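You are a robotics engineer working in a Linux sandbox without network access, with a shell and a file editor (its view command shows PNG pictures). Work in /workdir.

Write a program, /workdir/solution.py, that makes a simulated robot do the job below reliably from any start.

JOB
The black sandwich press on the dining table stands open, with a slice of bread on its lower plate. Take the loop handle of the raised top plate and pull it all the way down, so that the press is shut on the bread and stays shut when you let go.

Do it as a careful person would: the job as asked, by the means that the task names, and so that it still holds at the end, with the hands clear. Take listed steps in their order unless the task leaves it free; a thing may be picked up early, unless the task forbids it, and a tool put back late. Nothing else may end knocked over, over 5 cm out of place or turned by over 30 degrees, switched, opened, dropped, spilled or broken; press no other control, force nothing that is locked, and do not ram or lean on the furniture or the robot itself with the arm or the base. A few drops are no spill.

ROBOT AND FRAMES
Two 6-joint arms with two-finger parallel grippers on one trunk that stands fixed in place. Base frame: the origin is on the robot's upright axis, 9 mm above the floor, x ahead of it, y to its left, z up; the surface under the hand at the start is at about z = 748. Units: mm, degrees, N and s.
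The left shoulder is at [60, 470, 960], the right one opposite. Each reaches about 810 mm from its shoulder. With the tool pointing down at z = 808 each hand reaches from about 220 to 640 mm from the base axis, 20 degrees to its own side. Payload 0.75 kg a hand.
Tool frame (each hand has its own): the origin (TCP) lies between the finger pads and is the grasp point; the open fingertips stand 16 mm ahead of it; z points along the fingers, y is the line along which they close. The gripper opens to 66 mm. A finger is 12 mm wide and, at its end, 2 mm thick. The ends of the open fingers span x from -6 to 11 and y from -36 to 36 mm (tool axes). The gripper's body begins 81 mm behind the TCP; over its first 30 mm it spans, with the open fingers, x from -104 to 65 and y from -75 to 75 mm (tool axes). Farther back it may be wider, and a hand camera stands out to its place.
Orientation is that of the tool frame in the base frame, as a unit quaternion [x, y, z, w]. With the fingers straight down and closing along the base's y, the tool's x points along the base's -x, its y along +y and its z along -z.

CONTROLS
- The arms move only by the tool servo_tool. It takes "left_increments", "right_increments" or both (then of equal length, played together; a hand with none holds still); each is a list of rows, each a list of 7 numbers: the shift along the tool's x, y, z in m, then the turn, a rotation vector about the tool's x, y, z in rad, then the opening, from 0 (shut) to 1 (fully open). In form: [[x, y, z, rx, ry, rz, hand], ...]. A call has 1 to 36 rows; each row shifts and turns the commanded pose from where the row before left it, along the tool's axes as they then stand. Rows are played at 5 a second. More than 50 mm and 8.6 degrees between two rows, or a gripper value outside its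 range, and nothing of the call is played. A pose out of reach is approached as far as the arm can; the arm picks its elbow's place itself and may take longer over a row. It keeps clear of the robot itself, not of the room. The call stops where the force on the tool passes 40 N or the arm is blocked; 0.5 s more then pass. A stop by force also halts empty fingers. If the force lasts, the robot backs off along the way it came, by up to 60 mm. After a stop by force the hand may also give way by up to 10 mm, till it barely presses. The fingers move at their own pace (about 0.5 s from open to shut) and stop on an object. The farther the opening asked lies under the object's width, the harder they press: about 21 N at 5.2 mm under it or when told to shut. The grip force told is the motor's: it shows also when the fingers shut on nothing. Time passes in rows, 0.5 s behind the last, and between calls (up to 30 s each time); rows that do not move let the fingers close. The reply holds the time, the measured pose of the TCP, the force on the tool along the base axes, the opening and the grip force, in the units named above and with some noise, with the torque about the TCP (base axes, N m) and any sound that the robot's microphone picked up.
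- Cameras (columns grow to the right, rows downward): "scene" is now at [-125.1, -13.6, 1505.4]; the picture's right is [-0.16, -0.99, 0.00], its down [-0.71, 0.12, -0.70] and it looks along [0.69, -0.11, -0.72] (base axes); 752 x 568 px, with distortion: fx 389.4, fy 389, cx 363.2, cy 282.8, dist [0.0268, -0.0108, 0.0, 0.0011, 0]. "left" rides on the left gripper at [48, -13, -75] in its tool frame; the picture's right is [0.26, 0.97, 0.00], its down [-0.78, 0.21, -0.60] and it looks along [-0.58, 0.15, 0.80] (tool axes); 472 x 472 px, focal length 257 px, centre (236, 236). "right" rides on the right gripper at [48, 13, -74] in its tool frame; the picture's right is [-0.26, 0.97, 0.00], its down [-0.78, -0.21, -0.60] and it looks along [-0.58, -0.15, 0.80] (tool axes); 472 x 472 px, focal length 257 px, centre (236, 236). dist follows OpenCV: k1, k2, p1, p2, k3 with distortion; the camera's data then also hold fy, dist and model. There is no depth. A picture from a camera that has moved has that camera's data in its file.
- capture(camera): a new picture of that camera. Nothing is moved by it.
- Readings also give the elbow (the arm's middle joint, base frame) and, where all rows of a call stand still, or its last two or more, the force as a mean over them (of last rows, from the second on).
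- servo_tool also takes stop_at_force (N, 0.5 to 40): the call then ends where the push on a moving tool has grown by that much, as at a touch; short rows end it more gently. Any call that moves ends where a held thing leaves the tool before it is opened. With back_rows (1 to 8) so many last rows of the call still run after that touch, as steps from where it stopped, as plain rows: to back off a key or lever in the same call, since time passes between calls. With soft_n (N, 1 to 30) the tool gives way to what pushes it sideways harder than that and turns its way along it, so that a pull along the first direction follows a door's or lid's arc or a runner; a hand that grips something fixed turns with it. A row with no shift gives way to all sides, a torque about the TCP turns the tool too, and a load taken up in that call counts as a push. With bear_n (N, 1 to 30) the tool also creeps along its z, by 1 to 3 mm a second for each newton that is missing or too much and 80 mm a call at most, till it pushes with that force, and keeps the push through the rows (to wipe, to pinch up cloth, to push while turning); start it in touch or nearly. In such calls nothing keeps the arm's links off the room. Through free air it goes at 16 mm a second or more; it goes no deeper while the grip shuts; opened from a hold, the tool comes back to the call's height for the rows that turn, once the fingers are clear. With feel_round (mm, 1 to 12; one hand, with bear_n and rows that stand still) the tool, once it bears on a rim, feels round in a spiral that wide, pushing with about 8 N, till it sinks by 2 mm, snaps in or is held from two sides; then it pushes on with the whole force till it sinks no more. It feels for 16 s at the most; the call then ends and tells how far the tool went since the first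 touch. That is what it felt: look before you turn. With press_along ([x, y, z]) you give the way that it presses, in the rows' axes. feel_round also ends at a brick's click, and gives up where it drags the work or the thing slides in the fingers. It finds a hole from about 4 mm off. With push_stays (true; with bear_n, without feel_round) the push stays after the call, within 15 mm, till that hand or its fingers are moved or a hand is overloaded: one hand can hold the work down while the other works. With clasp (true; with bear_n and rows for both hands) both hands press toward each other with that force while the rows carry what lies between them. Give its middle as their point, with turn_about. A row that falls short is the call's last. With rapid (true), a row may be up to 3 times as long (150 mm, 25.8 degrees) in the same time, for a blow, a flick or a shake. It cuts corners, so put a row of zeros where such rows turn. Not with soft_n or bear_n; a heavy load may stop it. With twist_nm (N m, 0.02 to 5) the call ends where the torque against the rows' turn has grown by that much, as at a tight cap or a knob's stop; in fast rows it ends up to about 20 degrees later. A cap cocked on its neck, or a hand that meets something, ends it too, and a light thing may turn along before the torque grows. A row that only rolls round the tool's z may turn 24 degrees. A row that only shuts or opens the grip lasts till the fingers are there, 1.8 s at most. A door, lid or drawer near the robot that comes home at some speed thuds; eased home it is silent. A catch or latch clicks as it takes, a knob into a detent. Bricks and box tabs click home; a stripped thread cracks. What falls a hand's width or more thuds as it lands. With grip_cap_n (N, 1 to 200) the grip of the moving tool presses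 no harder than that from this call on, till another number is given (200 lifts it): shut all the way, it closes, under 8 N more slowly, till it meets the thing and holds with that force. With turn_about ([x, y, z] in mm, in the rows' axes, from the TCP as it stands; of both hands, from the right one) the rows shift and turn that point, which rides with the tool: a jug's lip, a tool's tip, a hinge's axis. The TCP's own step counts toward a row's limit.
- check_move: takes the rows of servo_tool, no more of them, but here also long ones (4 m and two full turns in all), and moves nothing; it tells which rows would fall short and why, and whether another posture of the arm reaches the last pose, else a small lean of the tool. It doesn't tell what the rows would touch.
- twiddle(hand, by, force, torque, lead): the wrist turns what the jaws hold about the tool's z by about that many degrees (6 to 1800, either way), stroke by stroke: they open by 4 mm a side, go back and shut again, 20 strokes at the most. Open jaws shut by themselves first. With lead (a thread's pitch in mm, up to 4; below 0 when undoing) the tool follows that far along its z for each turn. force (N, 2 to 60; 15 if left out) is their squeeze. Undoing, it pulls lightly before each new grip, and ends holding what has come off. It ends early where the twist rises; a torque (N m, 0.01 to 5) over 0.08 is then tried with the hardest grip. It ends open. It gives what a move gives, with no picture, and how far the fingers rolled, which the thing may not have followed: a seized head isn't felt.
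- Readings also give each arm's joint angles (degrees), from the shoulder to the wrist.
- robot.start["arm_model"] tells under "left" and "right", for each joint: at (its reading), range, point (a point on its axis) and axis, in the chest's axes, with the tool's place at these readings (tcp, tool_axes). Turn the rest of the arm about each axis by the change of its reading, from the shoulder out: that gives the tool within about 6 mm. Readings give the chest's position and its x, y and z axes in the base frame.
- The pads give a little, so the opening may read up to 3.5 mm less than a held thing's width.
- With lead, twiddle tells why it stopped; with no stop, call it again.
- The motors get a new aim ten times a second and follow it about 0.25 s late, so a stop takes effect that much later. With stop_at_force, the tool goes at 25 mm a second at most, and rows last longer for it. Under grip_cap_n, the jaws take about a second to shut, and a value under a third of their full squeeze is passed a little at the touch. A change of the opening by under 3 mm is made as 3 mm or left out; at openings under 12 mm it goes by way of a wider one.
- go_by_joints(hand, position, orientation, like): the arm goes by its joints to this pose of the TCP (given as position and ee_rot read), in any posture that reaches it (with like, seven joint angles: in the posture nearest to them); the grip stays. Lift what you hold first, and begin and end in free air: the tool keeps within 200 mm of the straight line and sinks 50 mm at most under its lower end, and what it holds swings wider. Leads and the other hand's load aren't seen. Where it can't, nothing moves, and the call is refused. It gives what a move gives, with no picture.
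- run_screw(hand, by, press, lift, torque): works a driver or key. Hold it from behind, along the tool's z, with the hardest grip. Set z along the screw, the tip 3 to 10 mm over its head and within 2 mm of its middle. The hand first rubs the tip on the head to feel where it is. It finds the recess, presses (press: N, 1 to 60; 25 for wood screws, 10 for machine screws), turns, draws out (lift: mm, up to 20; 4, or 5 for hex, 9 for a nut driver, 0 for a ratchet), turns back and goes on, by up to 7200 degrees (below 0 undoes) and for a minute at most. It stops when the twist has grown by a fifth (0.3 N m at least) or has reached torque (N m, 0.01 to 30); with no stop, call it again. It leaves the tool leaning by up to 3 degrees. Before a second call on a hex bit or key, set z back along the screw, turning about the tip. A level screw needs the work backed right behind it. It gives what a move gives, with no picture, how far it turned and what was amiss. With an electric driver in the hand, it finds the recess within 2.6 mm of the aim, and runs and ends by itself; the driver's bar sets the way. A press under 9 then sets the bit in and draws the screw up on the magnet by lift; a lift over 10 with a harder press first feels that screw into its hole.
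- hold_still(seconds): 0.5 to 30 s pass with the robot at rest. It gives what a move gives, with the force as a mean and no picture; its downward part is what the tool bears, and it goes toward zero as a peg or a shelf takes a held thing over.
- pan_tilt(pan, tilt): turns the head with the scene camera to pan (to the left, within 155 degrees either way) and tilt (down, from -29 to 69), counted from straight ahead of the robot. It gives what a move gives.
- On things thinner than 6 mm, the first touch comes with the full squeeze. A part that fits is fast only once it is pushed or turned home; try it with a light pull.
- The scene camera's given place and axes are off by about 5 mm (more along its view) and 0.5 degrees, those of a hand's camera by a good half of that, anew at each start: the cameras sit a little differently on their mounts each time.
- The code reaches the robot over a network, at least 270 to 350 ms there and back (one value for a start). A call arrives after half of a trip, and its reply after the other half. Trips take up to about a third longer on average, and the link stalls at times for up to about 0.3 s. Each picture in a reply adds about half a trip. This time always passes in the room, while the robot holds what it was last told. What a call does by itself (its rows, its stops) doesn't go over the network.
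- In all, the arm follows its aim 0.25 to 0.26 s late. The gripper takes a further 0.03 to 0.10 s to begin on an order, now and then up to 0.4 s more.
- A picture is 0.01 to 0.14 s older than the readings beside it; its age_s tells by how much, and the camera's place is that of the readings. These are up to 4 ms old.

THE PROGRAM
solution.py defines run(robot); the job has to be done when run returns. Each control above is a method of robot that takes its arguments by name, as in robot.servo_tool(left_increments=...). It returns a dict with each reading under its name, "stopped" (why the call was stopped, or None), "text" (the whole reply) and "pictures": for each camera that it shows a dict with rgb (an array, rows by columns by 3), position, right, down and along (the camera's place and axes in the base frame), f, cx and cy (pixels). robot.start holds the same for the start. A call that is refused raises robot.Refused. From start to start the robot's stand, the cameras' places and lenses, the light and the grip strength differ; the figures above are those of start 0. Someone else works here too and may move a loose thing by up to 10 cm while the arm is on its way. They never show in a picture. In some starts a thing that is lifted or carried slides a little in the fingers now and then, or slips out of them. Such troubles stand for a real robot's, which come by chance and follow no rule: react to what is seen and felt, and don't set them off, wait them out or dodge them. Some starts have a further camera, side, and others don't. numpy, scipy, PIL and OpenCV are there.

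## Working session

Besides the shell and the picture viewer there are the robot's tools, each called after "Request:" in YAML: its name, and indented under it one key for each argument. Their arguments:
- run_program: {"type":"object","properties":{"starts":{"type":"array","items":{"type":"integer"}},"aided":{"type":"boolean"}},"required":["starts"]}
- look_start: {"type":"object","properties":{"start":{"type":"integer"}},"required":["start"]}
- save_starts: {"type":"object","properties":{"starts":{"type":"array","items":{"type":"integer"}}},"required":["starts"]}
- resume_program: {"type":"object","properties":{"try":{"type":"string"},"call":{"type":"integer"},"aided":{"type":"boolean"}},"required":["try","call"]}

Start 0 reads:
clock: 0.0
left_position: [300.5, 469.9, 1158.0]
left_ee_rot: [0.0, 1.0, -0.001, -0.003]
left_force: [0.1, 0.4, -0.7]
left_torque: [-0.01, 0.04, 0.02]
left_opening: 66.0
left_gripper_force: 0.1
left_joint angles: [-0.1, -19.3, 0.0, 90.9, 0.1, 108.8, -0.1]
left_elbow: [17.0, 470.1, 1263.1]
right_position: [300.2, -470.4, 1157.9]
right_ee_rot: [0.002, 1.0, -0.001, -0.004]
right_force: [-0.4, -0.6, 0.7]
right_torque: [-0.04, 0.0, -0.01]
right_opening: 66.0
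right_gripper_force: 0.1
right_joint angles: [0.0, -19.3, 0.0, 90.9, -0.1, 108.8, 0.1]
right_elbow: [17.1, -469.9, 1263.0]
chest position: [-0.1, -0.1, 960.0]
chest axes: [[1.0, 0.0, 0.0], [0.0, 1.0, 0.0], [0.0, 0.0, 1.0]]
head pan, tilt: [-9.5, 45.8]
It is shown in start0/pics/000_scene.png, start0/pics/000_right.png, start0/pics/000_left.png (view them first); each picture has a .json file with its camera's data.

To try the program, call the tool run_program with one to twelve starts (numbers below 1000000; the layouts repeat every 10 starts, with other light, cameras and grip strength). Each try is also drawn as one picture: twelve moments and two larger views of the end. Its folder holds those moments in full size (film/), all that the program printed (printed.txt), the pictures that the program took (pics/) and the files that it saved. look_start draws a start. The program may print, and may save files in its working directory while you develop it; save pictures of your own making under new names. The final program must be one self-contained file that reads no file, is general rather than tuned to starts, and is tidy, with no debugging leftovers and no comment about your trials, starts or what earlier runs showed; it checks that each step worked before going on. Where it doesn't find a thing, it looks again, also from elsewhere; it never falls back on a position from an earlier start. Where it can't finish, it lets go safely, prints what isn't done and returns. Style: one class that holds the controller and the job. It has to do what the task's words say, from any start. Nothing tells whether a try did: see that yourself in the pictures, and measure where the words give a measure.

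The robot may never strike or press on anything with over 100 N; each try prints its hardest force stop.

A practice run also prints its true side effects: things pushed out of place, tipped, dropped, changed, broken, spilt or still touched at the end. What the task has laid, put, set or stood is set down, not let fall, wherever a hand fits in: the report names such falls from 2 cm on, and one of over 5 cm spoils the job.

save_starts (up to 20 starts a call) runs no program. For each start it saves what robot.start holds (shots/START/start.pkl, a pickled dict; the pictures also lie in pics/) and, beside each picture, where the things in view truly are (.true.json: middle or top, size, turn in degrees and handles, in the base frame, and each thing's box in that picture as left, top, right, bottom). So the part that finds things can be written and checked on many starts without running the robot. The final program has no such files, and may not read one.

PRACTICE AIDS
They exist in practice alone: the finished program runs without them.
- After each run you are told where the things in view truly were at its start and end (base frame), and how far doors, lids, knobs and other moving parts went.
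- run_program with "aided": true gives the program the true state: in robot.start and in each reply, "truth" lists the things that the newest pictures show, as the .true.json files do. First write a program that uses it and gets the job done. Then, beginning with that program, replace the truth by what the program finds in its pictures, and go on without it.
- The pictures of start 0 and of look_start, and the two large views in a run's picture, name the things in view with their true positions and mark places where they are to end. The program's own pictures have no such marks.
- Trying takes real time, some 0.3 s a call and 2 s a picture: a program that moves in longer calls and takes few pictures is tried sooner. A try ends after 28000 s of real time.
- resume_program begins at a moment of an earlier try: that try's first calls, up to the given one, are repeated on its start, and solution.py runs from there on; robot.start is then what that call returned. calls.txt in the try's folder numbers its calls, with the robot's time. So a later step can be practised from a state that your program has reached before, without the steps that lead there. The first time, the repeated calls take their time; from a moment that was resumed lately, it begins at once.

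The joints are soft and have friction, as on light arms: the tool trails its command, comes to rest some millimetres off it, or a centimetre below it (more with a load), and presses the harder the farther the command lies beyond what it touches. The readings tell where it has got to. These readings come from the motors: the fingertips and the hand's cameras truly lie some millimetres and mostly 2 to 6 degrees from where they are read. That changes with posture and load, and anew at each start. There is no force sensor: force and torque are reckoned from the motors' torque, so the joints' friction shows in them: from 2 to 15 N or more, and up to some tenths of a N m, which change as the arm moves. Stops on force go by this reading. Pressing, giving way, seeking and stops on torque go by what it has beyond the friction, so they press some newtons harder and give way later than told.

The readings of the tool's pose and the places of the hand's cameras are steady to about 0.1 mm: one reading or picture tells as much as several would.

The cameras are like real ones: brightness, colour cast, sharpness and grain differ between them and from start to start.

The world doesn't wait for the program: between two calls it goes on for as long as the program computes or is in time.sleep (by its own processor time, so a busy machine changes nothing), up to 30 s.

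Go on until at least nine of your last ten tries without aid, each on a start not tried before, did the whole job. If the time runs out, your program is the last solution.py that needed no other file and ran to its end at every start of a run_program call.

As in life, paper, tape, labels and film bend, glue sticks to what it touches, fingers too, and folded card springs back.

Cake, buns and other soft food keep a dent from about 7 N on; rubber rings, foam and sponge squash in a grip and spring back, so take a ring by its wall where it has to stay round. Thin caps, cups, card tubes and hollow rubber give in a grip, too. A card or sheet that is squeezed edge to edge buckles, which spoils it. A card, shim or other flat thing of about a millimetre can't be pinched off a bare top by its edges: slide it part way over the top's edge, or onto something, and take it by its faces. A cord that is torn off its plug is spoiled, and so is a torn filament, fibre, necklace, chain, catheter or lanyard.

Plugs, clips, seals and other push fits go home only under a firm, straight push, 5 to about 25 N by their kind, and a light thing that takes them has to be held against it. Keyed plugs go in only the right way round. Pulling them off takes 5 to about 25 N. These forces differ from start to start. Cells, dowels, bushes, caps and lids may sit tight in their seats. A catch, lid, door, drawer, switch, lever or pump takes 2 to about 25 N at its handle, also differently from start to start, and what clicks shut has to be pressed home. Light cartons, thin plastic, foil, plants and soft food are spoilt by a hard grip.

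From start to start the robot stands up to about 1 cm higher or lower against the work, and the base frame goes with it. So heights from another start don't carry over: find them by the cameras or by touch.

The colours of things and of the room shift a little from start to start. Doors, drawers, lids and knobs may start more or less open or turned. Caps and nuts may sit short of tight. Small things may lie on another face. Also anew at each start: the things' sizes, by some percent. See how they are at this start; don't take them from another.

```bash
cd /workdir; ls -laR . | head -50; cat start0/pics/*.json
```

```text
.:
total 16
drwxr-xr-x  4 agent agent 4096 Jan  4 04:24 .
drwxr-xr-x 22 root  root  4096 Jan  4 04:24 ..
drwxr-xr-x  2 agent agent 4096 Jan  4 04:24 pics
drwxr-xr-x  3 agent agent 4096 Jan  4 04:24 start0

./pics:
total 8
drwxr-xr-x 2 agent agent 4096 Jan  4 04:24 .
drwxr-xr-x 4 agent agent 4096 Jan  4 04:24 ..

./start0:
total 12
drwxr-xr-x 3 agent agent 4096 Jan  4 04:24 .
drwxr-xr-x 4 agent agent 4096 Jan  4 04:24 ..
drwxr-xr-x 2 agent agent 4096 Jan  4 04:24 pics

./start0/pics:
total 1104
drwxr-xr-x 2 agent agent   4096 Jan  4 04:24 .
drwxr-xr-x 3 agent agent   4096 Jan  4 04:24 ..
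-rw-r--r-- 1 agent agent    196 Jan  1  1970 000_left.json
-rw-r--r-- 1 agent agent 285259 Jan  1  1970 000_left.png
-rw-r--r-- 1 agent agent    197 Jan  1  1970 000_right.json
-rw-r--r-- 1 agent agent 244265 Jan  1  1970 000_right.png
-rw-r--r-- 1 agent agent    272 Jan  1  1970 000_scene.json
-rw-r--r-- 1 agent agent 573813 Jan  1  1970 000_scene.png
{"position": [253.4, 456.4, 1231.4], "right": [-0.2555, 0.9668, 0.0003], "down": [0.7786, 0.2055, 0.5929], "along": [0.5731, 0.1517, -0.8052], "f": 257.2, "cx": 236.0, "cy": 236.0, "age_s": 0.036}{"position": [253.5, -458.2, 1233.4], "right": [0.2604, 0.9655, -0.0022], "down": [0.7781, -0.2086, 0.5925], "along": [0.5716, -0.156, -0.8056], "f": 257.2, "cx": 236.0, "cy": 236.0, "age_s": 0.05}{"position": [-125.1, -13.6, 1505.4], "right": [-0.1643, -0.9864, 0.0], "down": [-0.7075, 0.1178, -0.6968], "along": [0.6873, -0.1145, -0.7173], "f": 389.4, "cx": 363.2, "cy": 282.8, "fy": 389.0, "dist": [0.0268, -0.0108, 0.0, 0.0011, 0], "model": "radial", "age_s": 0.04}
```

View /workdir/start0/pics/000_scene.png

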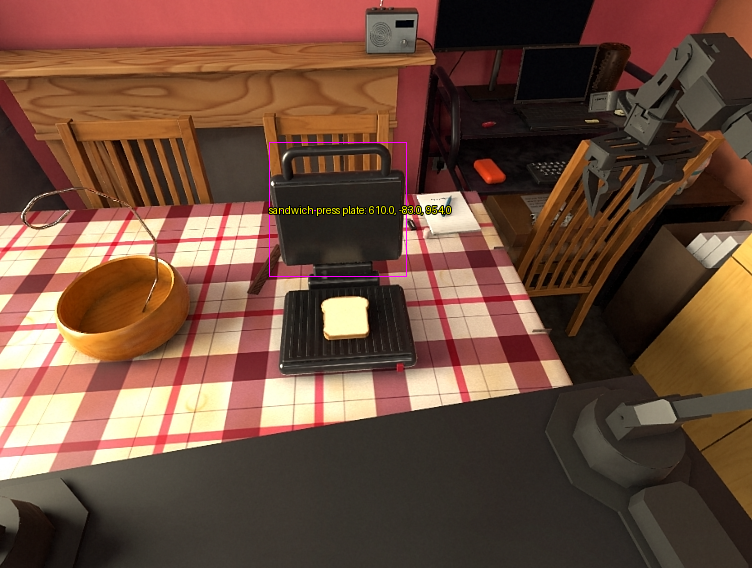

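View /workdir/start0/pics/000_right.png

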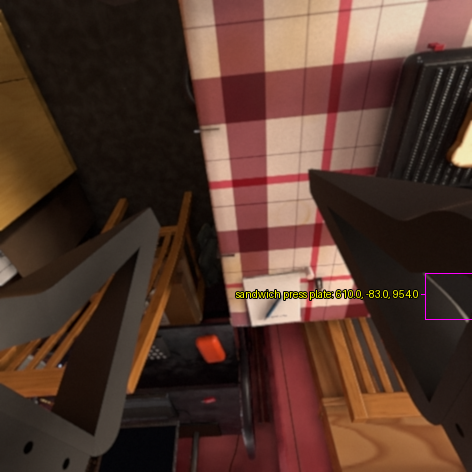

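View /workdir/start0/pics/000_left.png

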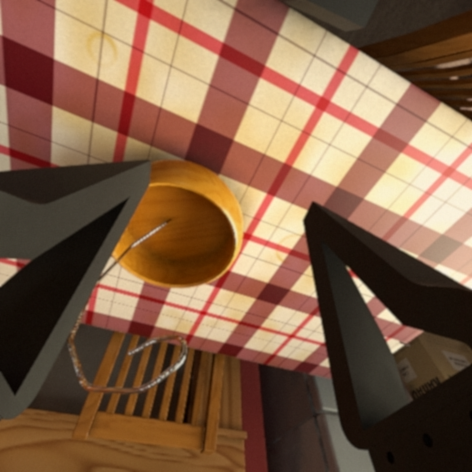

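Request:
save_starts:
  starts: [0,1,2,3,4,5,6,7,8,9,10,11,12,13,14,15,16,17,18,19]

```text
shots/0: start.pkl, pics/000_scene.true.json, pics/000_right.true.json, pics/000_left.true.json
shots/1: start.pkl, pics/000_scene.true.json, pics/000_right.true.json, pics/000_left.true.json, pics/000_side.true.json
shots/2: start.pkl, pics/000_scene.true.json, pics/000_right.true.json, pics/000_left.true.json, pics/000_side.true.json
shots/3: start.pkl, pics/000_scene.true.json, pics/000_right.true.json, pics/000_left.true.json, pics/000_side.true.json
shots/4: start.pkl, pics/000_scene.true.json, pics/000_right.true.json, pics/000_left.true.json, pics/000_side.true.json
shots/5: start.pkl, pics/000_scene.true.json, pics/000_right.true.json, pics/000_left.true.json, pics/000_side.true.json
shots/6: start.pkl, pics/000_scene.true.json, pics/000_right.true.json, pics/000_left.true.json, pics/000_side.true.json
shots/7: start.pkl, pics/000_scene.true.json, pics/000_right.true.json, pics/000_left.true.json
shots/8: start.pkl, pics/000_scene.true.json, pics/000_right.true.json, pics/000_left.true.json, pics/000_side.true.json
shots/9: start.pkl, pics/000_scene.true.json, pics/000_right.true.json, pics/000_left.true.json, pics/000_side.true.json
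shots/10: start.pkl, pics/000_scene.true.json, pics/000_right.true.json, pics/000_left.true.json
shots/11: start.pkl, pics/000_scene.true.json, pics/000_right.true.json, pics/000_left.true.json, pics/000_side.true.json
shots/12: start.pkl, pics/000_scene.true.json, pics/000_right.true.json, pics/000_left.true.json, pics/000_side.true.json
shots/13: start.pkl, pics/000_scene.true.json, pics/000_right.true.json, pics/000_left.true.json
shots/14: start.pkl, pics/000_scene.true.json, pics/000_right.true.json, pics/000_left.true.json, pics/000_side.true.json
shots/15: start.pkl, pics/000_scene.true.json, pics/000_right.true.json, pics/000_left.true.json, pics/000_side.true.json
shots/16: start.pkl, pics/000_scene.true.json, pics/000_right.true.json, pics/000_left.true.json, pics/000_side.true.json
shots/17: start.pkl, pics/000_scene.true.json, pics/000_right.true.json, pics/000_left.true.json
shots/18: start.pkl, pics/000_scene.true.json, pics/000_right.true.json, pics/000_left.true.json, pics/000_side.true.json
shots/19: start.pkl, pics/000_scene.true.json, pics/000_right.true.json, pics/000_left.true.json, pics/000_side.true.json
```

```bash
cd /workdir; ls -R shots/1; cat shots/0/pics/000_scene.true.json; echo; cat shots/1/pics/000_scene.true.json; echo; cat shots/1/pics/000_side.json; python3 -c "
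import pickle,numpy as np
d=pickle.load(open('shots/1/start.pkl','rb'))
for k,v in d.items():
    if k=='pictures':
        for c,p in v.items(): print(c,{a:(b if a!='rgb' else b.shape) for a,b in p.items()})
    else: print(k,':',v)
"; nproc; free -g; python3 -c "import cv2,scipy,numpy;print(cv2.__version__,scipy.__version__,numpy.__version__)"; pip list 2>/dev/null
```

```text
shots/1:
pics
start.pkl

shots/1/pics:
000_left.json
000_left.png
000_left.true.json
000_right.json
000_right.png
000_right.true.json
000_scene.json
000_scene.png
000_scene.true.json
000_side.json
000_side.png
000_side.true.json
{"time_s": 0.0, "things": [{"name": "sandwich press plate", "centre": [610.0, -83.0, 954.0], "handles": [[631.0, -85.0, 1113.0]], "moves": "turns", "axis": [0.09, 1.0, 0.0], "pivot": [565.0, -78.0, 819.0], "now": 100.0, "shut_open": [0.0, 100.0], "box": [269, 142, 406, 276]}]}
{"time_s": 0.0, "things": [{"name": "sandwich press plate", "centre": [633.0, -129.0, 954.0], "handles": [[653.0, -131.0, 1113.0]], "moves": "turns", "axis": [0.08, 1.0, 0.0], "pivot": [588.0, -125.0, 819.0], "now": 100.0, "shut_open": [0.0, 100.0], "box": [445, 190, 625, 374]}]}
{"position": [-835.4, -728.1, 2059.8], "right": [0.4204, -0.9073, 0.0], "down": [-0.4925, -0.2282, -0.8399], "along": [0.7621, 0.3531, -0.5428], "f": 692.4, "cx": 376.0, "cy": 252.0, "age_s": 0.104}stopped : None
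text : clock: 0.0
left_position: [299.9, 470.3, 1157.3]
left_ee_rot: [0.0, 1.0, -0.001, -0.004]
left_force: [-0.7, 0.0, 0.2]
left_torque: [0.03, 0.01, 0.01]
left_opening: 66.0
left_gripper_force: 0.1
left_joint angles: [-0.2, -19.3, 0.0, 91.0, 0.1, 108.9, -0.2]
left_elbow: [17.0, 470.1, 1263.0]
right_position: [300.0, -470.3, 1157.0]
right_ee_rot: [0.0, 1.0, 0.001, -0.005]
right_force: [0.7, -1.0, -0.4]
right_torque: [0.0, -0.04, 0.01]
right_opening: 66.0
right_gripper_force: 0.0
right_joint angles: [-0.2, -19.2, 0.0, 91.0, 0.1, 108.9, -0.2]
right_elbow: [17.1, -470.1, 1263.1]
chest position: [0.1, 0.1, 959.8]
chest axes: [[1.0, 0.0, 0.0], [0.0, 1.0, 0.0], [0.0, 0.0, 1.0]]
clock : 0.0
left_position : [299.9, 470.3, 1157.3]
left_ee_rot : [0.0, 1.0, -0.001, -0.004]
left_force : [-0.7, 0.0, 0.2]
left_torque : [0.03, 0.01, 0.01]
left_opening : 66.0
left_gripper_force : 0.1
left_joint angles : [-0.2, -19.3, 0.0, 91.0, 0.1, 108.9, -0.2]
left_elbow : [17.0, 470.1, 1263.0]
right_position : [300.0, -470.3, 1157.0]
right_ee_rot : [0.0, 1.0, 0.001, -0.005]
right_force : [0.7, -1.0, -0.4]
right_torque : [0.0, -0.04, 0.01]
right_opening : 66.0
right_gripper_force : 0.0
right_joint angles : [-0.2, -19.2, 0.0, 91.0, 0.1, 108.9, -0.2]
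right_elbow : [17.1, -470.1, 1263.1]
chest position : [0.1, 0.1, 959.8]
chest axes : [[1.0, 0.0, 0.0], [0.0, 1.0, 0.0], [0.0, 0.0, 1.0]]
scene {'position': array([-117.3, -292.9, 1868.9]), 'right': array([ 0.5741, -0.8188,  0.    ]), 'down': array([-0.6467, -0.4535, -0.6133]), 'along': array([ 0.5022,  0.3521, -0.7898]), 'f': 637.3, 'cx': 363.2, 'cy': 282.8, 'fy': 636.6, 'dist': array([ 0.0268, -0.0108,  0.    ,  0.0011,  0.    ]), 'model': 'radial', 'age_s': 0.103, 'rgb': (568, 752, 3)}
right {'position': array([ 253.4, -458.9, 1232.9]), 'right': array([2.551e-01, 9.669e-01, 5.000e-04]), 'down': array([ 0.7819, -0.2066,  0.5881]), 'along': array([ 0.5688, -0.1496, -0.8088]), 'f': 257.2, 'cx': 236.0, 'cy': 236.0, 'age_s': 0.114, 'rgb': (472, 472, 3)}
left {'position': array([ 253.3,  456.8, 1231. ]), 'right': array([-0.2558,  0.9668,  0.0022]), 'down': array([0.7804, 0.2051, 0.5908]), 'along': array([ 0.5707,  0.1528, -0.8068]), 'f': 257.2, 'cx': 236.0, 'cy': 236.0, 'age_s': 0.101, 'rgb': (472, 472, 3)}
side {'position': array([-835.4, -728.1, 2059.8]), 'right': array([ 0.4204, -0.9073,  0.    ]), 'down': array([-0.4925, -0.2282, -0.8399]), 'along': array([ 0.7621,  0.3531, -0.5428]), 'f': 692.4, 'cx': 376.0, 'cy': 252.0, 'age_s': 0.104, 'rgb': (504, 752, 3)}
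arm_model : {'left': {'at': [-0.15, -19.31, 0.0, 90.98, 0.1, 108.87, -0.19], 'range': [[-175.0, 175.0], [-104.0, 70.0], [0.0, 0.0], [2.0, 178.0], [-175.0, 175.0], [-105.0, 126.0], [-175.0, 175.0]], 'point': [[60.0, 470.0, -48.1], [60.0, 470.0, 0.0], [60.0, 470.0, 0.0], [17.0, 469.9, 302.8], [206.9, 470.4, 365.7], [301.8, 470.6, 397.2], [300.8, 470.5, 292.4]], 'axis': [[0.0, 0.0, -1.0], [-0.0027, 1.0, 0.0], [0.0, 0.0, 0.0], [-0.0027, 1.0, 0.0], [-0.9493, -0.0025, -0.3144], [-0.0021, 1.0, -0.0016], [0.0095, 0.0016, 1.0]], 'slides': [False, False, False, False, False, False, False], 'tcp': [300.0, 470.3, 197.4], 'tool_axes': [[-1.0, 0.0004, 0.0087], [0.0004, 1.0, -0.0016], [-0.0087, -0.0016, -1.0]]}, 'right': {'at': [-0.16, -19.23, 0.0, 91.02, 0.08, 108.9, -0.21], 'range': [[-175.0, 175.0], [-104.0, 70.0], [0.0, 0.0], [2.0, 178.0], [-175.0, 175.0], [-105.0, 126.0], [-175.0, 175.0]], 'point': [[60.0, -470.0, -48.0], [60.0, -470.0, 0.0], [60.0, -470.0, 0.0], [17.4, -469.9, 302.9], [207.4, -470.4, 365.4], [302.4, -470.7, 396.6], [301.1, -470.5, 291.9]], 'axis': [[0.0, 0.0, 1.0], [0.0028, 1.0, 0.0], [0.0, 0.0, 0.0], [0.0028, 1.0, 0.0], [0.9499, -0.0027, 0.3126], [0.0024, 1.0, 0.0014], [-0.012, 0.0014, -0.9999]], 'slides': [False, False, False, False, False, False, False], 'tcp': [300.1, -470.4, 196.9], 'tool_axes': [[-0.9999, -0.0005, 0.0112], [-0.0004, 1.0, 0.0014], [-0.0112, 0.0014, -0.9999]]}}
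2
               total        used        free      shared  buff/cache   available
Mem:               3           0           3           0           0           3
Swap:              0           0           0
4.12.0 1.16.1 2.3.5
```

```bash
cd /workdir; mkdir -p work; cat > work/summ.py <<'E'
import pickle,json,numpy as np,cv2
ims=[];sides=[]
for s in range(20):
    d=pickle.load(open(f'shots/{s}/start.pkl','rb'))
    t=json.load(open(f'shots/{s}/pics/000_scene.true.json'))['things']
    p=d['pictures']['scene']
    print(s,[ (x['name'],x['centre'],x.get('handles'),x.get('axis'),x.get('pivot'),x.get('now'),x.get('shut_open')) for x in t],p['position'],p['f'],p['rgb'].shape,d.get('head pan, tilt'),d['left_position'],d['right_position'])
    im=p['rgb'][:,:,::-1].copy(); cv2.putText(im,str(s),(5,30),0,1,(0,255,0),2)
    ims.append(cv2.resize(im,(752,568)))
for k in range(0,20,4):
    cv2.imwrite(f'work/m{k//4}.png',np.vstack([np.hstack(ims[k:k+2]),np.hstack(ims[k+2:k+4])]))
E
python3 work/summ.py
```

```text
0 [('sandwich press plate', [610.0, -83.0, 954.0], [[631.0, -85.0, 1113.0]], [0.09, 1.0, 0.0], [565.0, -78.0, 819.0], 100.0, [0.0, 100.0])] [-125.1  -13.6 1505.4] 389.4 (568, 752, 3) [-9.5, 45.8] [300.5, 469.9, 1158.0] [300.2, -470.4, 1157.9]
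1 [('sandwich press plate', [633.0, -129.0, 954.0], [[653.0, -131.0, 1113.0]], [0.08, 1.0, 0.0], [588.0, -125.0, 819.0], 100.0, [0.0, 100.0])] [-117.3 -292.9 1868.9] 637.3 (568, 752, 3) None [299.9, 470.3, 1157.3] [300.0, -470.3, 1157.0]
2 [('sandwich press plate', [658.0, -152.0, 955.0], [[679.0, -154.0, 1114.0]], [0.1, 1.0, 0.0], [613.0, -148.0, 820.0], 100.0, [0.0, 100.0])] [-132.8 -581.9 1651.3] 695.7 (568, 752, 3) None [299.8, 469.6, 1157.2] [300.0, -470.4, 1157.7]
3 [('sandwich press plate', [613.0, -62.0, 963.0], [[633.0, -63.0, 1122.0]], [0.04, 1.0, 0.0], [567.0, -60.0, 828.0], 100.0, [0.0, 100.0]), ('fruit bowl', [540.0, 457.0, 941.0], None, None, None, None, None)] [ -98.5 -363.5 1860.4] 663.3 (568, 752, 3) None [300.2, 470.2, 1157.3] [300.2, -470.5, 1157.3]
4 [('sandwich press plate', [696.0, 596.0, 968.0], [[717.0, 597.0, 1127.0]], [-0.08, 1.0, 0.0], [651.0, 592.0, 833.0], 100.0, [0.0, 100.0]), ('sandwich press switch', [405.0, 463.0, 790.0], [[403.0, 463.0, 783.0]], [0.08, -1.0, 0.0], [407.0, 463.0, 790.0], -7.0, [-7.0, 7.0]), ('slice of bread', [516.0, 582.0, 827.0], None, None, None, None, None), ('thick envelope', [298.0, -810.0, 885.0], None, None, None, None, None), ('thick envelope', [300.0, -807.0, 877.0], None, None, None, None, None), ('thick envelope', [293.0, -797.0, 861.0], None, None, None, None, None), ('sandwich press', [534.0, 583.0, 795.0], None, None, None, None, None), ('thick envelope', [294.0, -807.0, 865.0], None, None, None, None, None), ('thick envelope', [300.0, -822.0, 881.0], None, None, None, None, None), ('thick envelope', [312.0, -812.0, 869.0], None, None, None, None, None)] [-255.   587.6 1755.1] 511.4 (568, 752, 3) None [300.3, 470.7, 1157.3] [299.9, -469.5, 1157.5]
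5 [('sandwich press plate', [601.0, -549.0, 962.0], [[615.0, -564.0, 1121.0]], [0.74, 0.67, 0.0], [571.0, -515.0, 827.0], 100.0, [0.0, 100.0]), ('sandwich press switch', [319.0, -399.0, 784.0], [[317.0, -397.0, 777.0]], [-0.74, -0.67, 0.0], [320.0, -400.0, 784.0], -7.0, [-7.0, 7.0]), ('slice of bread', [480.0, -414.0, 821.0], None, None, None, None, None), ('sandwich press', [492.0, -428.0, 790.0], None, None, None, None, None)] [ 414.7 1002.4 1957.6] 773.1 (568, 752, 3) None [300.4, 469.5, 1157.1] [300.1, -470.4, 1157.5]
6 [('sandwich press plate', [686.0, 195.0, 955.0], [[706.0, 195.0, 1114.0]], [-0.03, 1.0, 0.0], [640.0, 193.0, 820.0], 100.0, [0.0, 100.0])] [-246.8  370.7 1677. ] 595.5 (568, 752, 3) None [300.1, 469.9, 1157.9] [299.8, -469.8, 1158.2]
7 [('sandwich press plate', [608.0, -130.0, 966.0], [[578.0, -131.0, 1123.0]], [-0.03, 1.0, 0.0], [607.0, -130.0, 823.0], 81.7, [0.0, 100.0]), ('sandwich press switch', [356.0, -247.0, 780.0], [[354.0, -247.0, 773.0]], [0.03, -1.0, 0.0], [358.0, -247.0, 780.0], -7.0, [-7.0, 7.0]), ('fruit bowl', [544.0, 383.0, 935.0], None, None, None, None, None)] [-343.7 -515.9 1411.7] 677.8 (568, 752, 3) None [300.2, 469.4, 1157.6] [300.3, -469.8, 1158.1]
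8 [('sandwich press plate', [623.0, -891.0, 971.0], [[639.0, -904.0, 1131.0]], [0.65, 0.76, 0.0], [588.0, -862.0, 837.0], 100.0, [0.0, 100.0]), ('sandwich press switch', [323.0, -781.0, 793.0], [[321.0, -779.0, 786.0]], [-0.65, -0.76, 0.0], [324.0, -782.0, 793.0], -7.0, [-7.0, 7.0])] [-285.4 -239.1 2128.2] 484.3 (568, 752, 3) None [300.3, 470.6, 1157.0] [143.5, -719.5, 1153.0]
9 [('sandwich press plate', [635.0, 182.0, 955.0], [[656.0, 184.0, 1114.0]], [-0.1, 0.99, 0.0], [590.0, 177.0, 820.0], 100.0, [0.0, 100.0])] [-310.8  591.2 2041.3] 773.1 (568, 752, 3) None [300.1, 470.2, 1157.6] [300.0, -470.3, 1157.4]
10 [('sandwich press plate', [610.0, -83.0, 954.0], [[631.0, -85.0, 1113.0]], [0.09, 1.0, 0.0], [565.0, -78.0, 819.0], 100.0, [0.0, 100.0])] [-433.3 -904.2 1594.1] 773.1 (568, 752, 3) None [300.2, 470.0, 1158.2] [300.5, -470.4, 1157.9]
11 [('sandwich press plate', [633.0, -129.0, 954.0], [[653.0, -131.0, 1113.0]], [0.08, 1.0, 0.0], [588.0, -125.0, 819.0], 100.0, [0.0, 100.0])] [-191.7 -551.9 1637.7] 694.8 (568, 752, 3) None [299.8, 470.2, 1157.1] [300.1, -470.5, 1156.8]
12 [('sandwich press plate', [658.0, -152.0, 955.0], [[679.0, -154.0, 1114.0]], [0.1, 1.0, 0.0], [613.0, -148.0, 820.0], 100.0, [0.0, 100.0])] [ -96.3 -336.7 1856.2] 602.5 (568, 752, 3) None [299.7, 469.6, 1157.2] [300.1, -470.3, 1157.5]
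13 [('sandwich press plate', [613.0, -62.0, 963.0], [[633.0, -63.0, 1122.0]], [0.04, 1.0, 0.0], [567.0, -60.0, 828.0], 100.0, [0.0, 100.0]), ('fruit bowl', [540.0, 457.0, 941.0], None, None, None, None, None)] [-125.1    8.3 1503.9] 298.2 (568, 752, 3) [5.8, 46.8] [300.0, 470.2, 1157.5] [300.0, -470.6, 1156.9]
14 [('sandwich press plate', [696.0, 596.0, 968.0], [[717.0, 597.0, 1127.0]], [-0.08, 1.0, 0.0], [651.0, 592.0, 833.0], 100.0, [0.0, 100.0]), ('sandwich press switch', [405.0, 463.0, 790.0], [[403.0, 463.0, 783.0]], [0.08, -1.0, 0.0], [407.0, 463.0, 790.0], -7.0, [-7.0, 7.0]), ('slice of bread', [516.0, 582.0, 827.0], None, None, None, None, None), ('thick envelope', [298.0, -810.0, 885.0], None, None, None, None, None), ('thick envelope', [300.0, -807.0, 877.0], None, None, None, None, None), ('thick envelope', [293.0, -797.0, 861.0], None, None, None, None, None), ('sandwich press', [534.0, 583.0, 795.0], None, None, None, None, None), ('thick envelope', [294.0, -807.0, 865.0], None, None, None, None, None), ('thick envelope', [312.0, -812.0, 869.0], None, None, None, None, None)] [-157.4  405.4 1959. ] 641.2 (568, 752, 3) None [300.2, 470.4, 1157.2] [300.2, -469.6, 1157.3]
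15 [('sandwich press plate', [601.0, -549.0, 962.0], [[615.0, -564.0, 1121.0]], [0.74, 0.67, 0.0], [571.0, -515.0, 827.0], 100.0, [0.0, 100.0]), ('sandwich press switch', [319.0, -399.0, 784.0], [[317.0, -397.0, 777.0]], [-0.74, -0.67, 0.0], [320.0, -400.0, 784.0], -7.0, [-7.0, 7.0]), ('slice of bread', [480.0, -414.0, 821.0], None, None, None, None, None), ('sandwich press', [492.0, -428.0, 790.0], None, None, None, None, None)] [-242.5 -191.7 1935.7] 529.3 (568, 752, 3) None [300.1, 469.5, 1157.1] [299.9, -470.3, 1157.5]
16 [('sandwich press plate', [686.0, 195.0, 955.0], [[706.0, 195.0, 1114.0]], [-0.03, 1.0, 0.0], [640.0, 193.0, 820.0], 100.0, [0.0, 100.0])] [-331.9  362.7 1563.1] 573.8 (568, 752, 3) None [300.1, 469.9, 1158.0] [299.9, -469.7, 1158.1]
17 [('sandwich press plate', [608.0, -130.0, 966.0], [[578.0, -131.0, 1123.0]], [-0.03, 1.0, 0.0], [607.0, -130.0, 823.0], 81.7, [0.0, 100.0]), ('sandwich press switch', [356.0, -247.0, 780.0], [[354.0, -247.0, 773.0]], [0.03, -1.0, 0.0], [358.0, -247.0, 780.0], -7.0, [-7.0, 7.0]), ('fruit bowl', [544.0, 383.0, 935.0], None, None, None, None, None)] [-311.  -544.2 1437.2] 674.0 (568, 752, 3) None [300.2, 469.7, 1157.6] [300.1, -469.4, 1158.1]
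18 [('sandwich press plate', [623.0, -891.0, 971.0], [[639.0, -904.0, 1131.0]], [0.65, 0.76, 0.0], [588.0, -862.0, 837.0], 100.0, [0.0, 100.0]), ('sandwich press switch', [323.0, -781.0, 793.0], [[321.0, -779.0, 786.0]], [-0.65, -0.76, 0.0], [324.0, -782.0, 793.0], -7.0, [-7.0, 7.0])] [-855.5   25.1 1994.9] 680.0 (568, 752, 3) None [300.0, 470.6, 1157.2] [143.8, -719.6, 1153.0]
19 [('sandwich press plate', [635.0, 182.0, 955.0], [[656.0, 184.0, 1114.0]], [-0.1, 0.99, 0.0], [590.0, 177.0, 820.0], 100.0, [0.0, 100.0])] [-231.6  444.9 1687.5] 677.6 (568, 752, 3) None [300.2, 470.6, 1157.8] [300.0, -470.5, 1157.4]
```

View /workdir/work/m0.png

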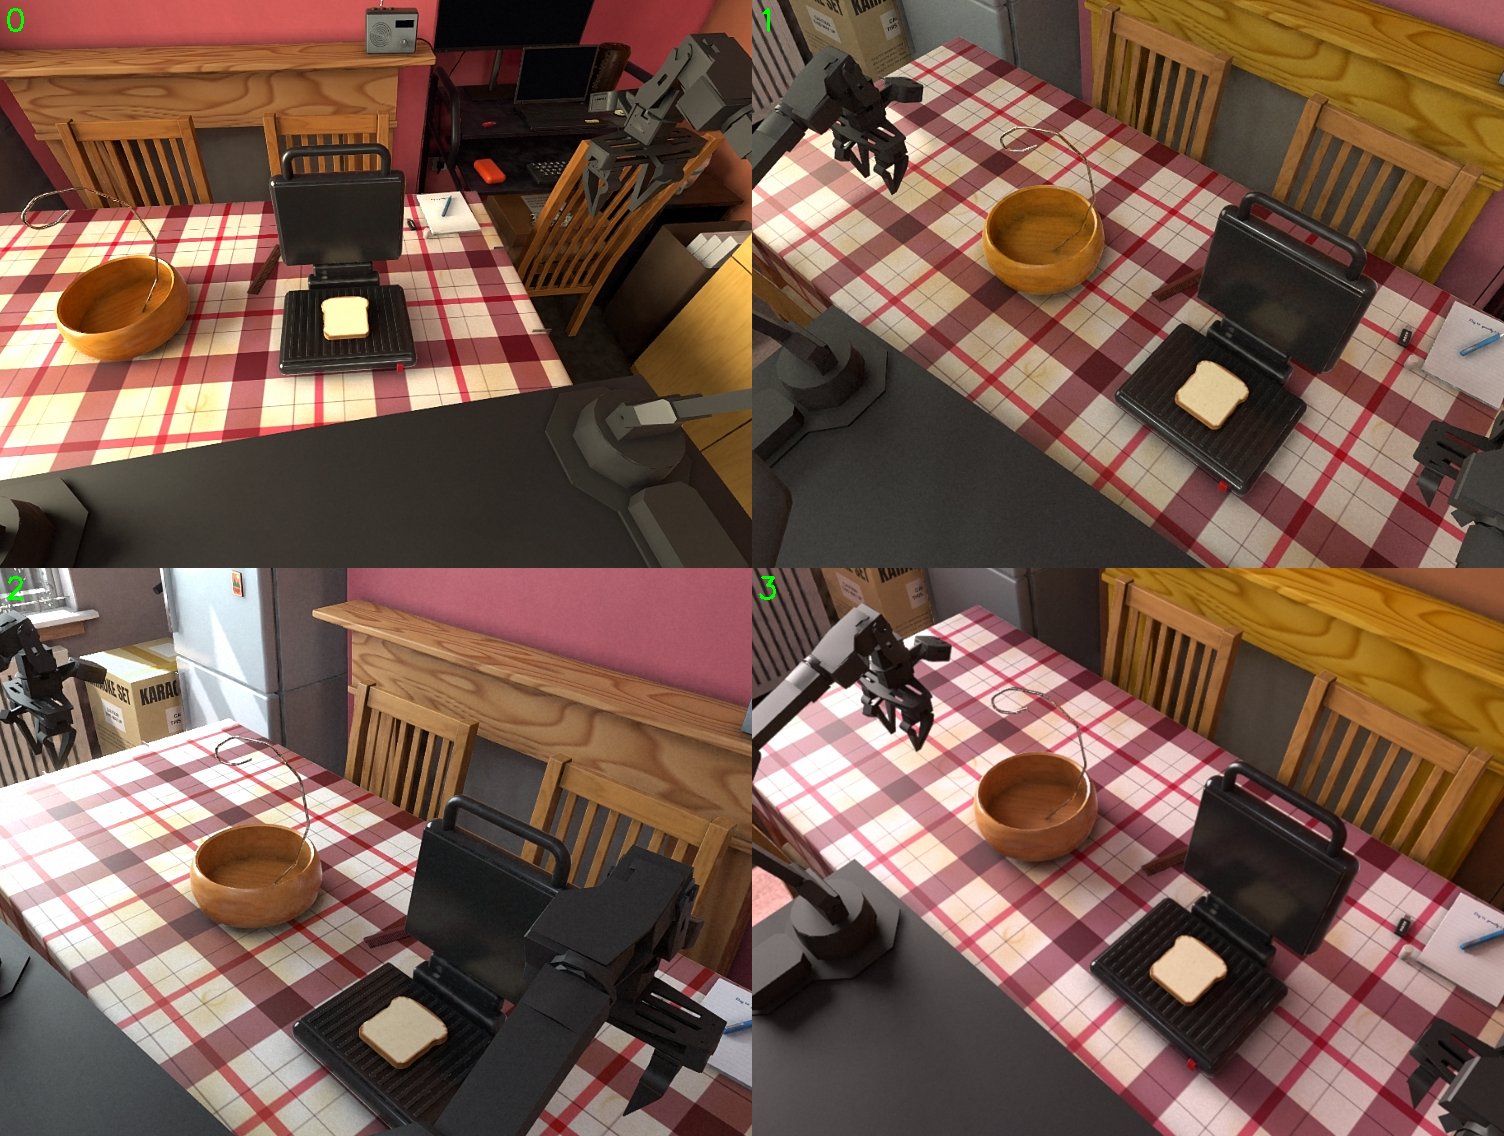

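View /workdir/work/m1.png

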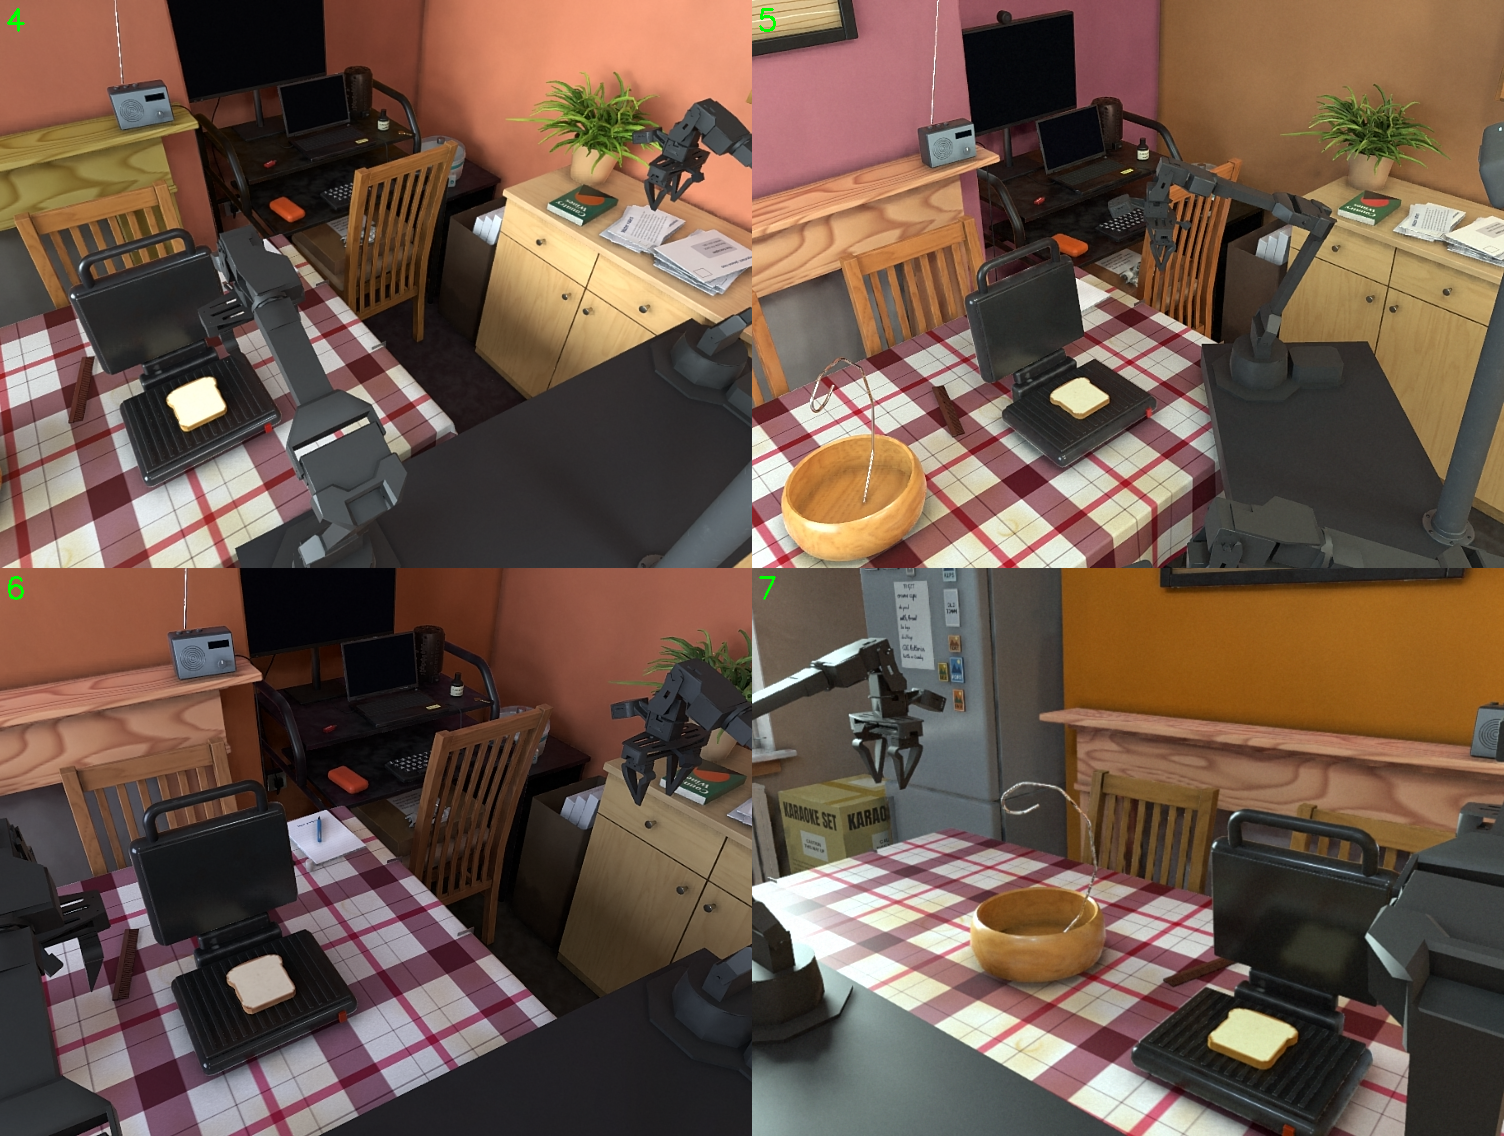

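View /workdir/work/m2.png

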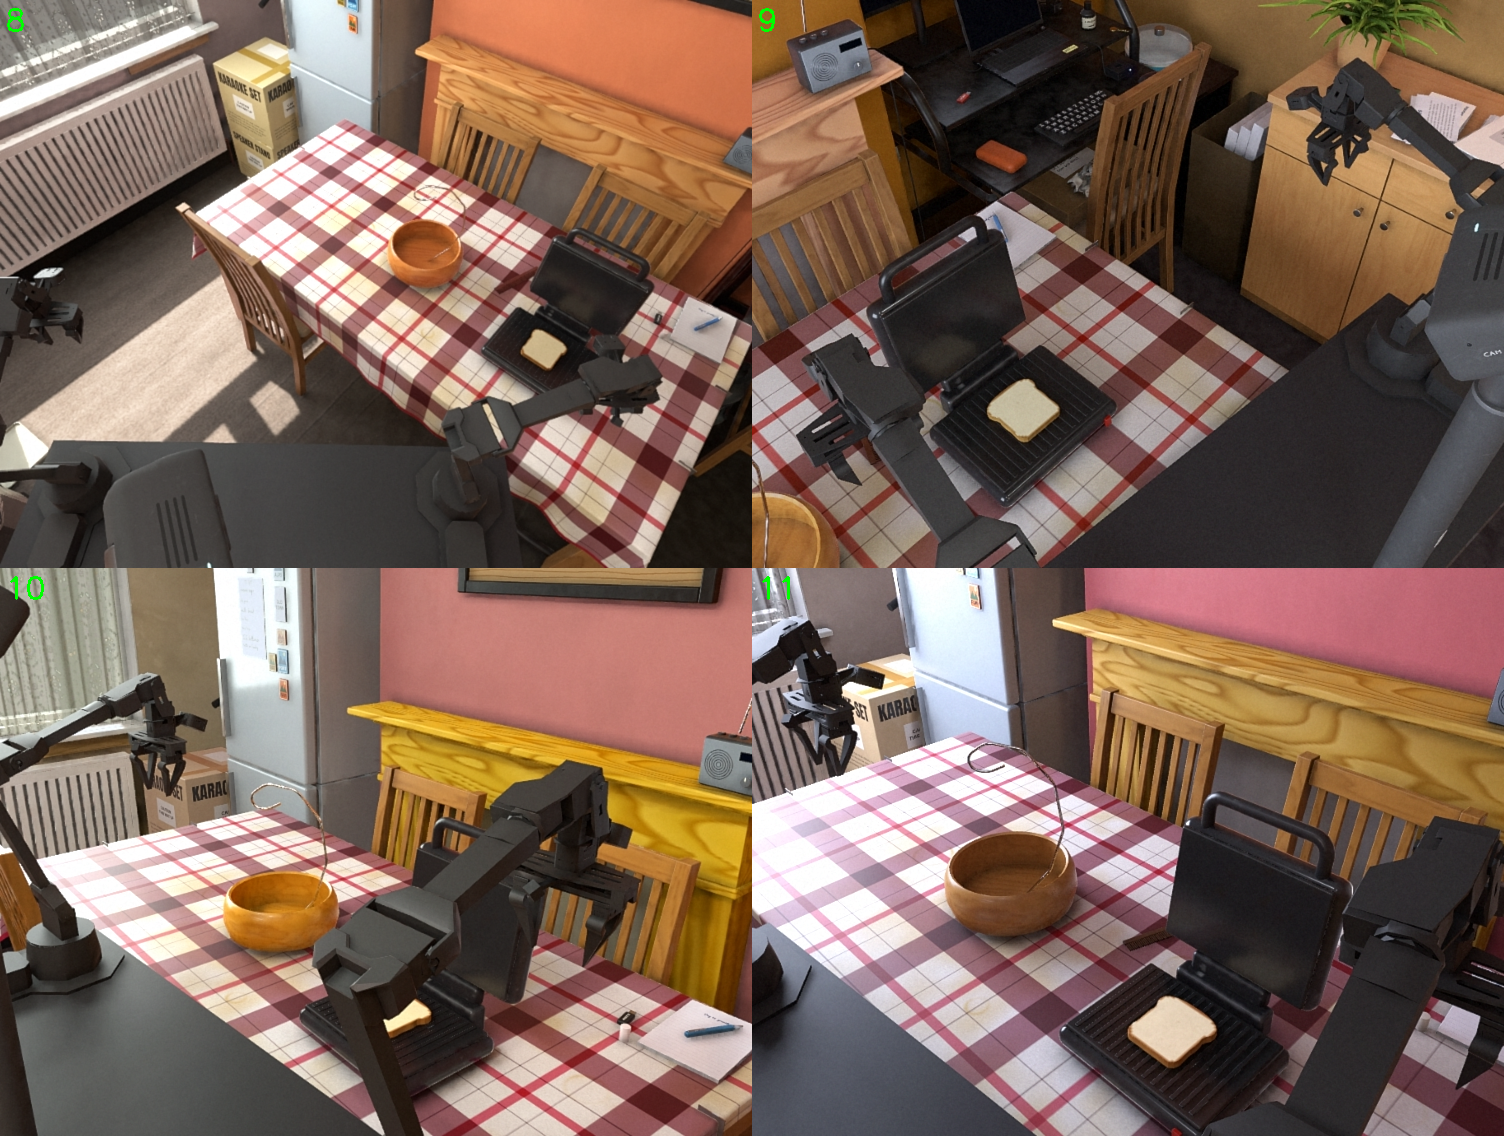

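```bash
cd /workdir; cat > work/summ2.py <<'E'
import pickle,json,numpy as np,cv2
ims=[]
for s in range(20):
    d=pickle.load(open(f'shots/{s}/start.pkl','rb'))
    if 'side' in d['pictures']:
        p=d['pictures']['side']
        im=p['rgb'][:,:,::-1].copy(); cv2.putText(im,str(s),(5,30),0,1,(0,255,0),2)
        ims.append(cv2.resize(im,(500,335)))
        print(s,p['position'],p['f'])
while len(ims)%3: ims.append(ims[0]*0)
cv2.imwrite('work/sides.png',np.vstack([np.hstack(ims[k:k+3]) for k in range(0,len(ims),3)]))
d=pickle.load(open(f'shots/8/start.pkl','rb')); print(d['text'])
E
python3 work/summ2.py
```

```text
1 [-835.4 -728.1 2059.8] 692.4
2 [-1138.2 -1312.1  1993.7] 692.4
3 [-710.2 -886.6 2092. ] 692.4
4 [-758.7  947.5 2178.4] 692.4
5 [ 611.4 1575.3 1683.8] 692.4
6 [-773.7  667.2 2120.9] 692.4
8 [-1048.4  -778.6  2351.5] 692.4
9 [-411.8  449.7 1378.1] 611.5
11 [-634.4 -992.2 2053.2] 692.4
12 [-620.1 -694.  2290.7] 692.4
14 [-663.1  775.7 1657.5] 692.4
15 [ 692.6  822.  1472.7] 692.4
16 [-927.   652.6 1915.6] 692.4
18 [-454.1 -811.  1802.9] 509.7
19 [-713.6  798.3 2140.6] 692.4
clock: 0.0
left_position: [300.3, 470.6, 1157.0]
left_ee_rot: [0.0, 1.0, 0.0, -0.005]
left_force: [0.5, 0.3, 0.1]
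left_torque: [0.0, -0.02, -0.01]
left_opening: 66.0
left_gripper_force: 0.0
left_joint angles: [-0.1, -19.2, 0.0, 91.0, 0.0, 108.9, -0.2]
left_elbow: [17.0, 470.0, 1263.0]
right_position: [143.5, -719.5, 1153.0]
right_ee_rot: [0.001, 1.0, 0.009, -0.003]
right_force: [0.4, -0.4, -0.2]
right_torque: [-0.03, 0.0, 0.0]
right_opening: 66.0
right_gripper_force: 0.0
right_joint angles: [-71.4, -15.0, 0.0, 88.0, -0.1, 108.0, -71.4]
right_elbow: [54.0, -451.0, 1265.0]
chest position: [0.1, -0.1, 960.0]
chest axes: [[1.0, 0.0, 0.0], [0.0, 1.0, 0.0], [0.0, 0.0, 1.0]]
```

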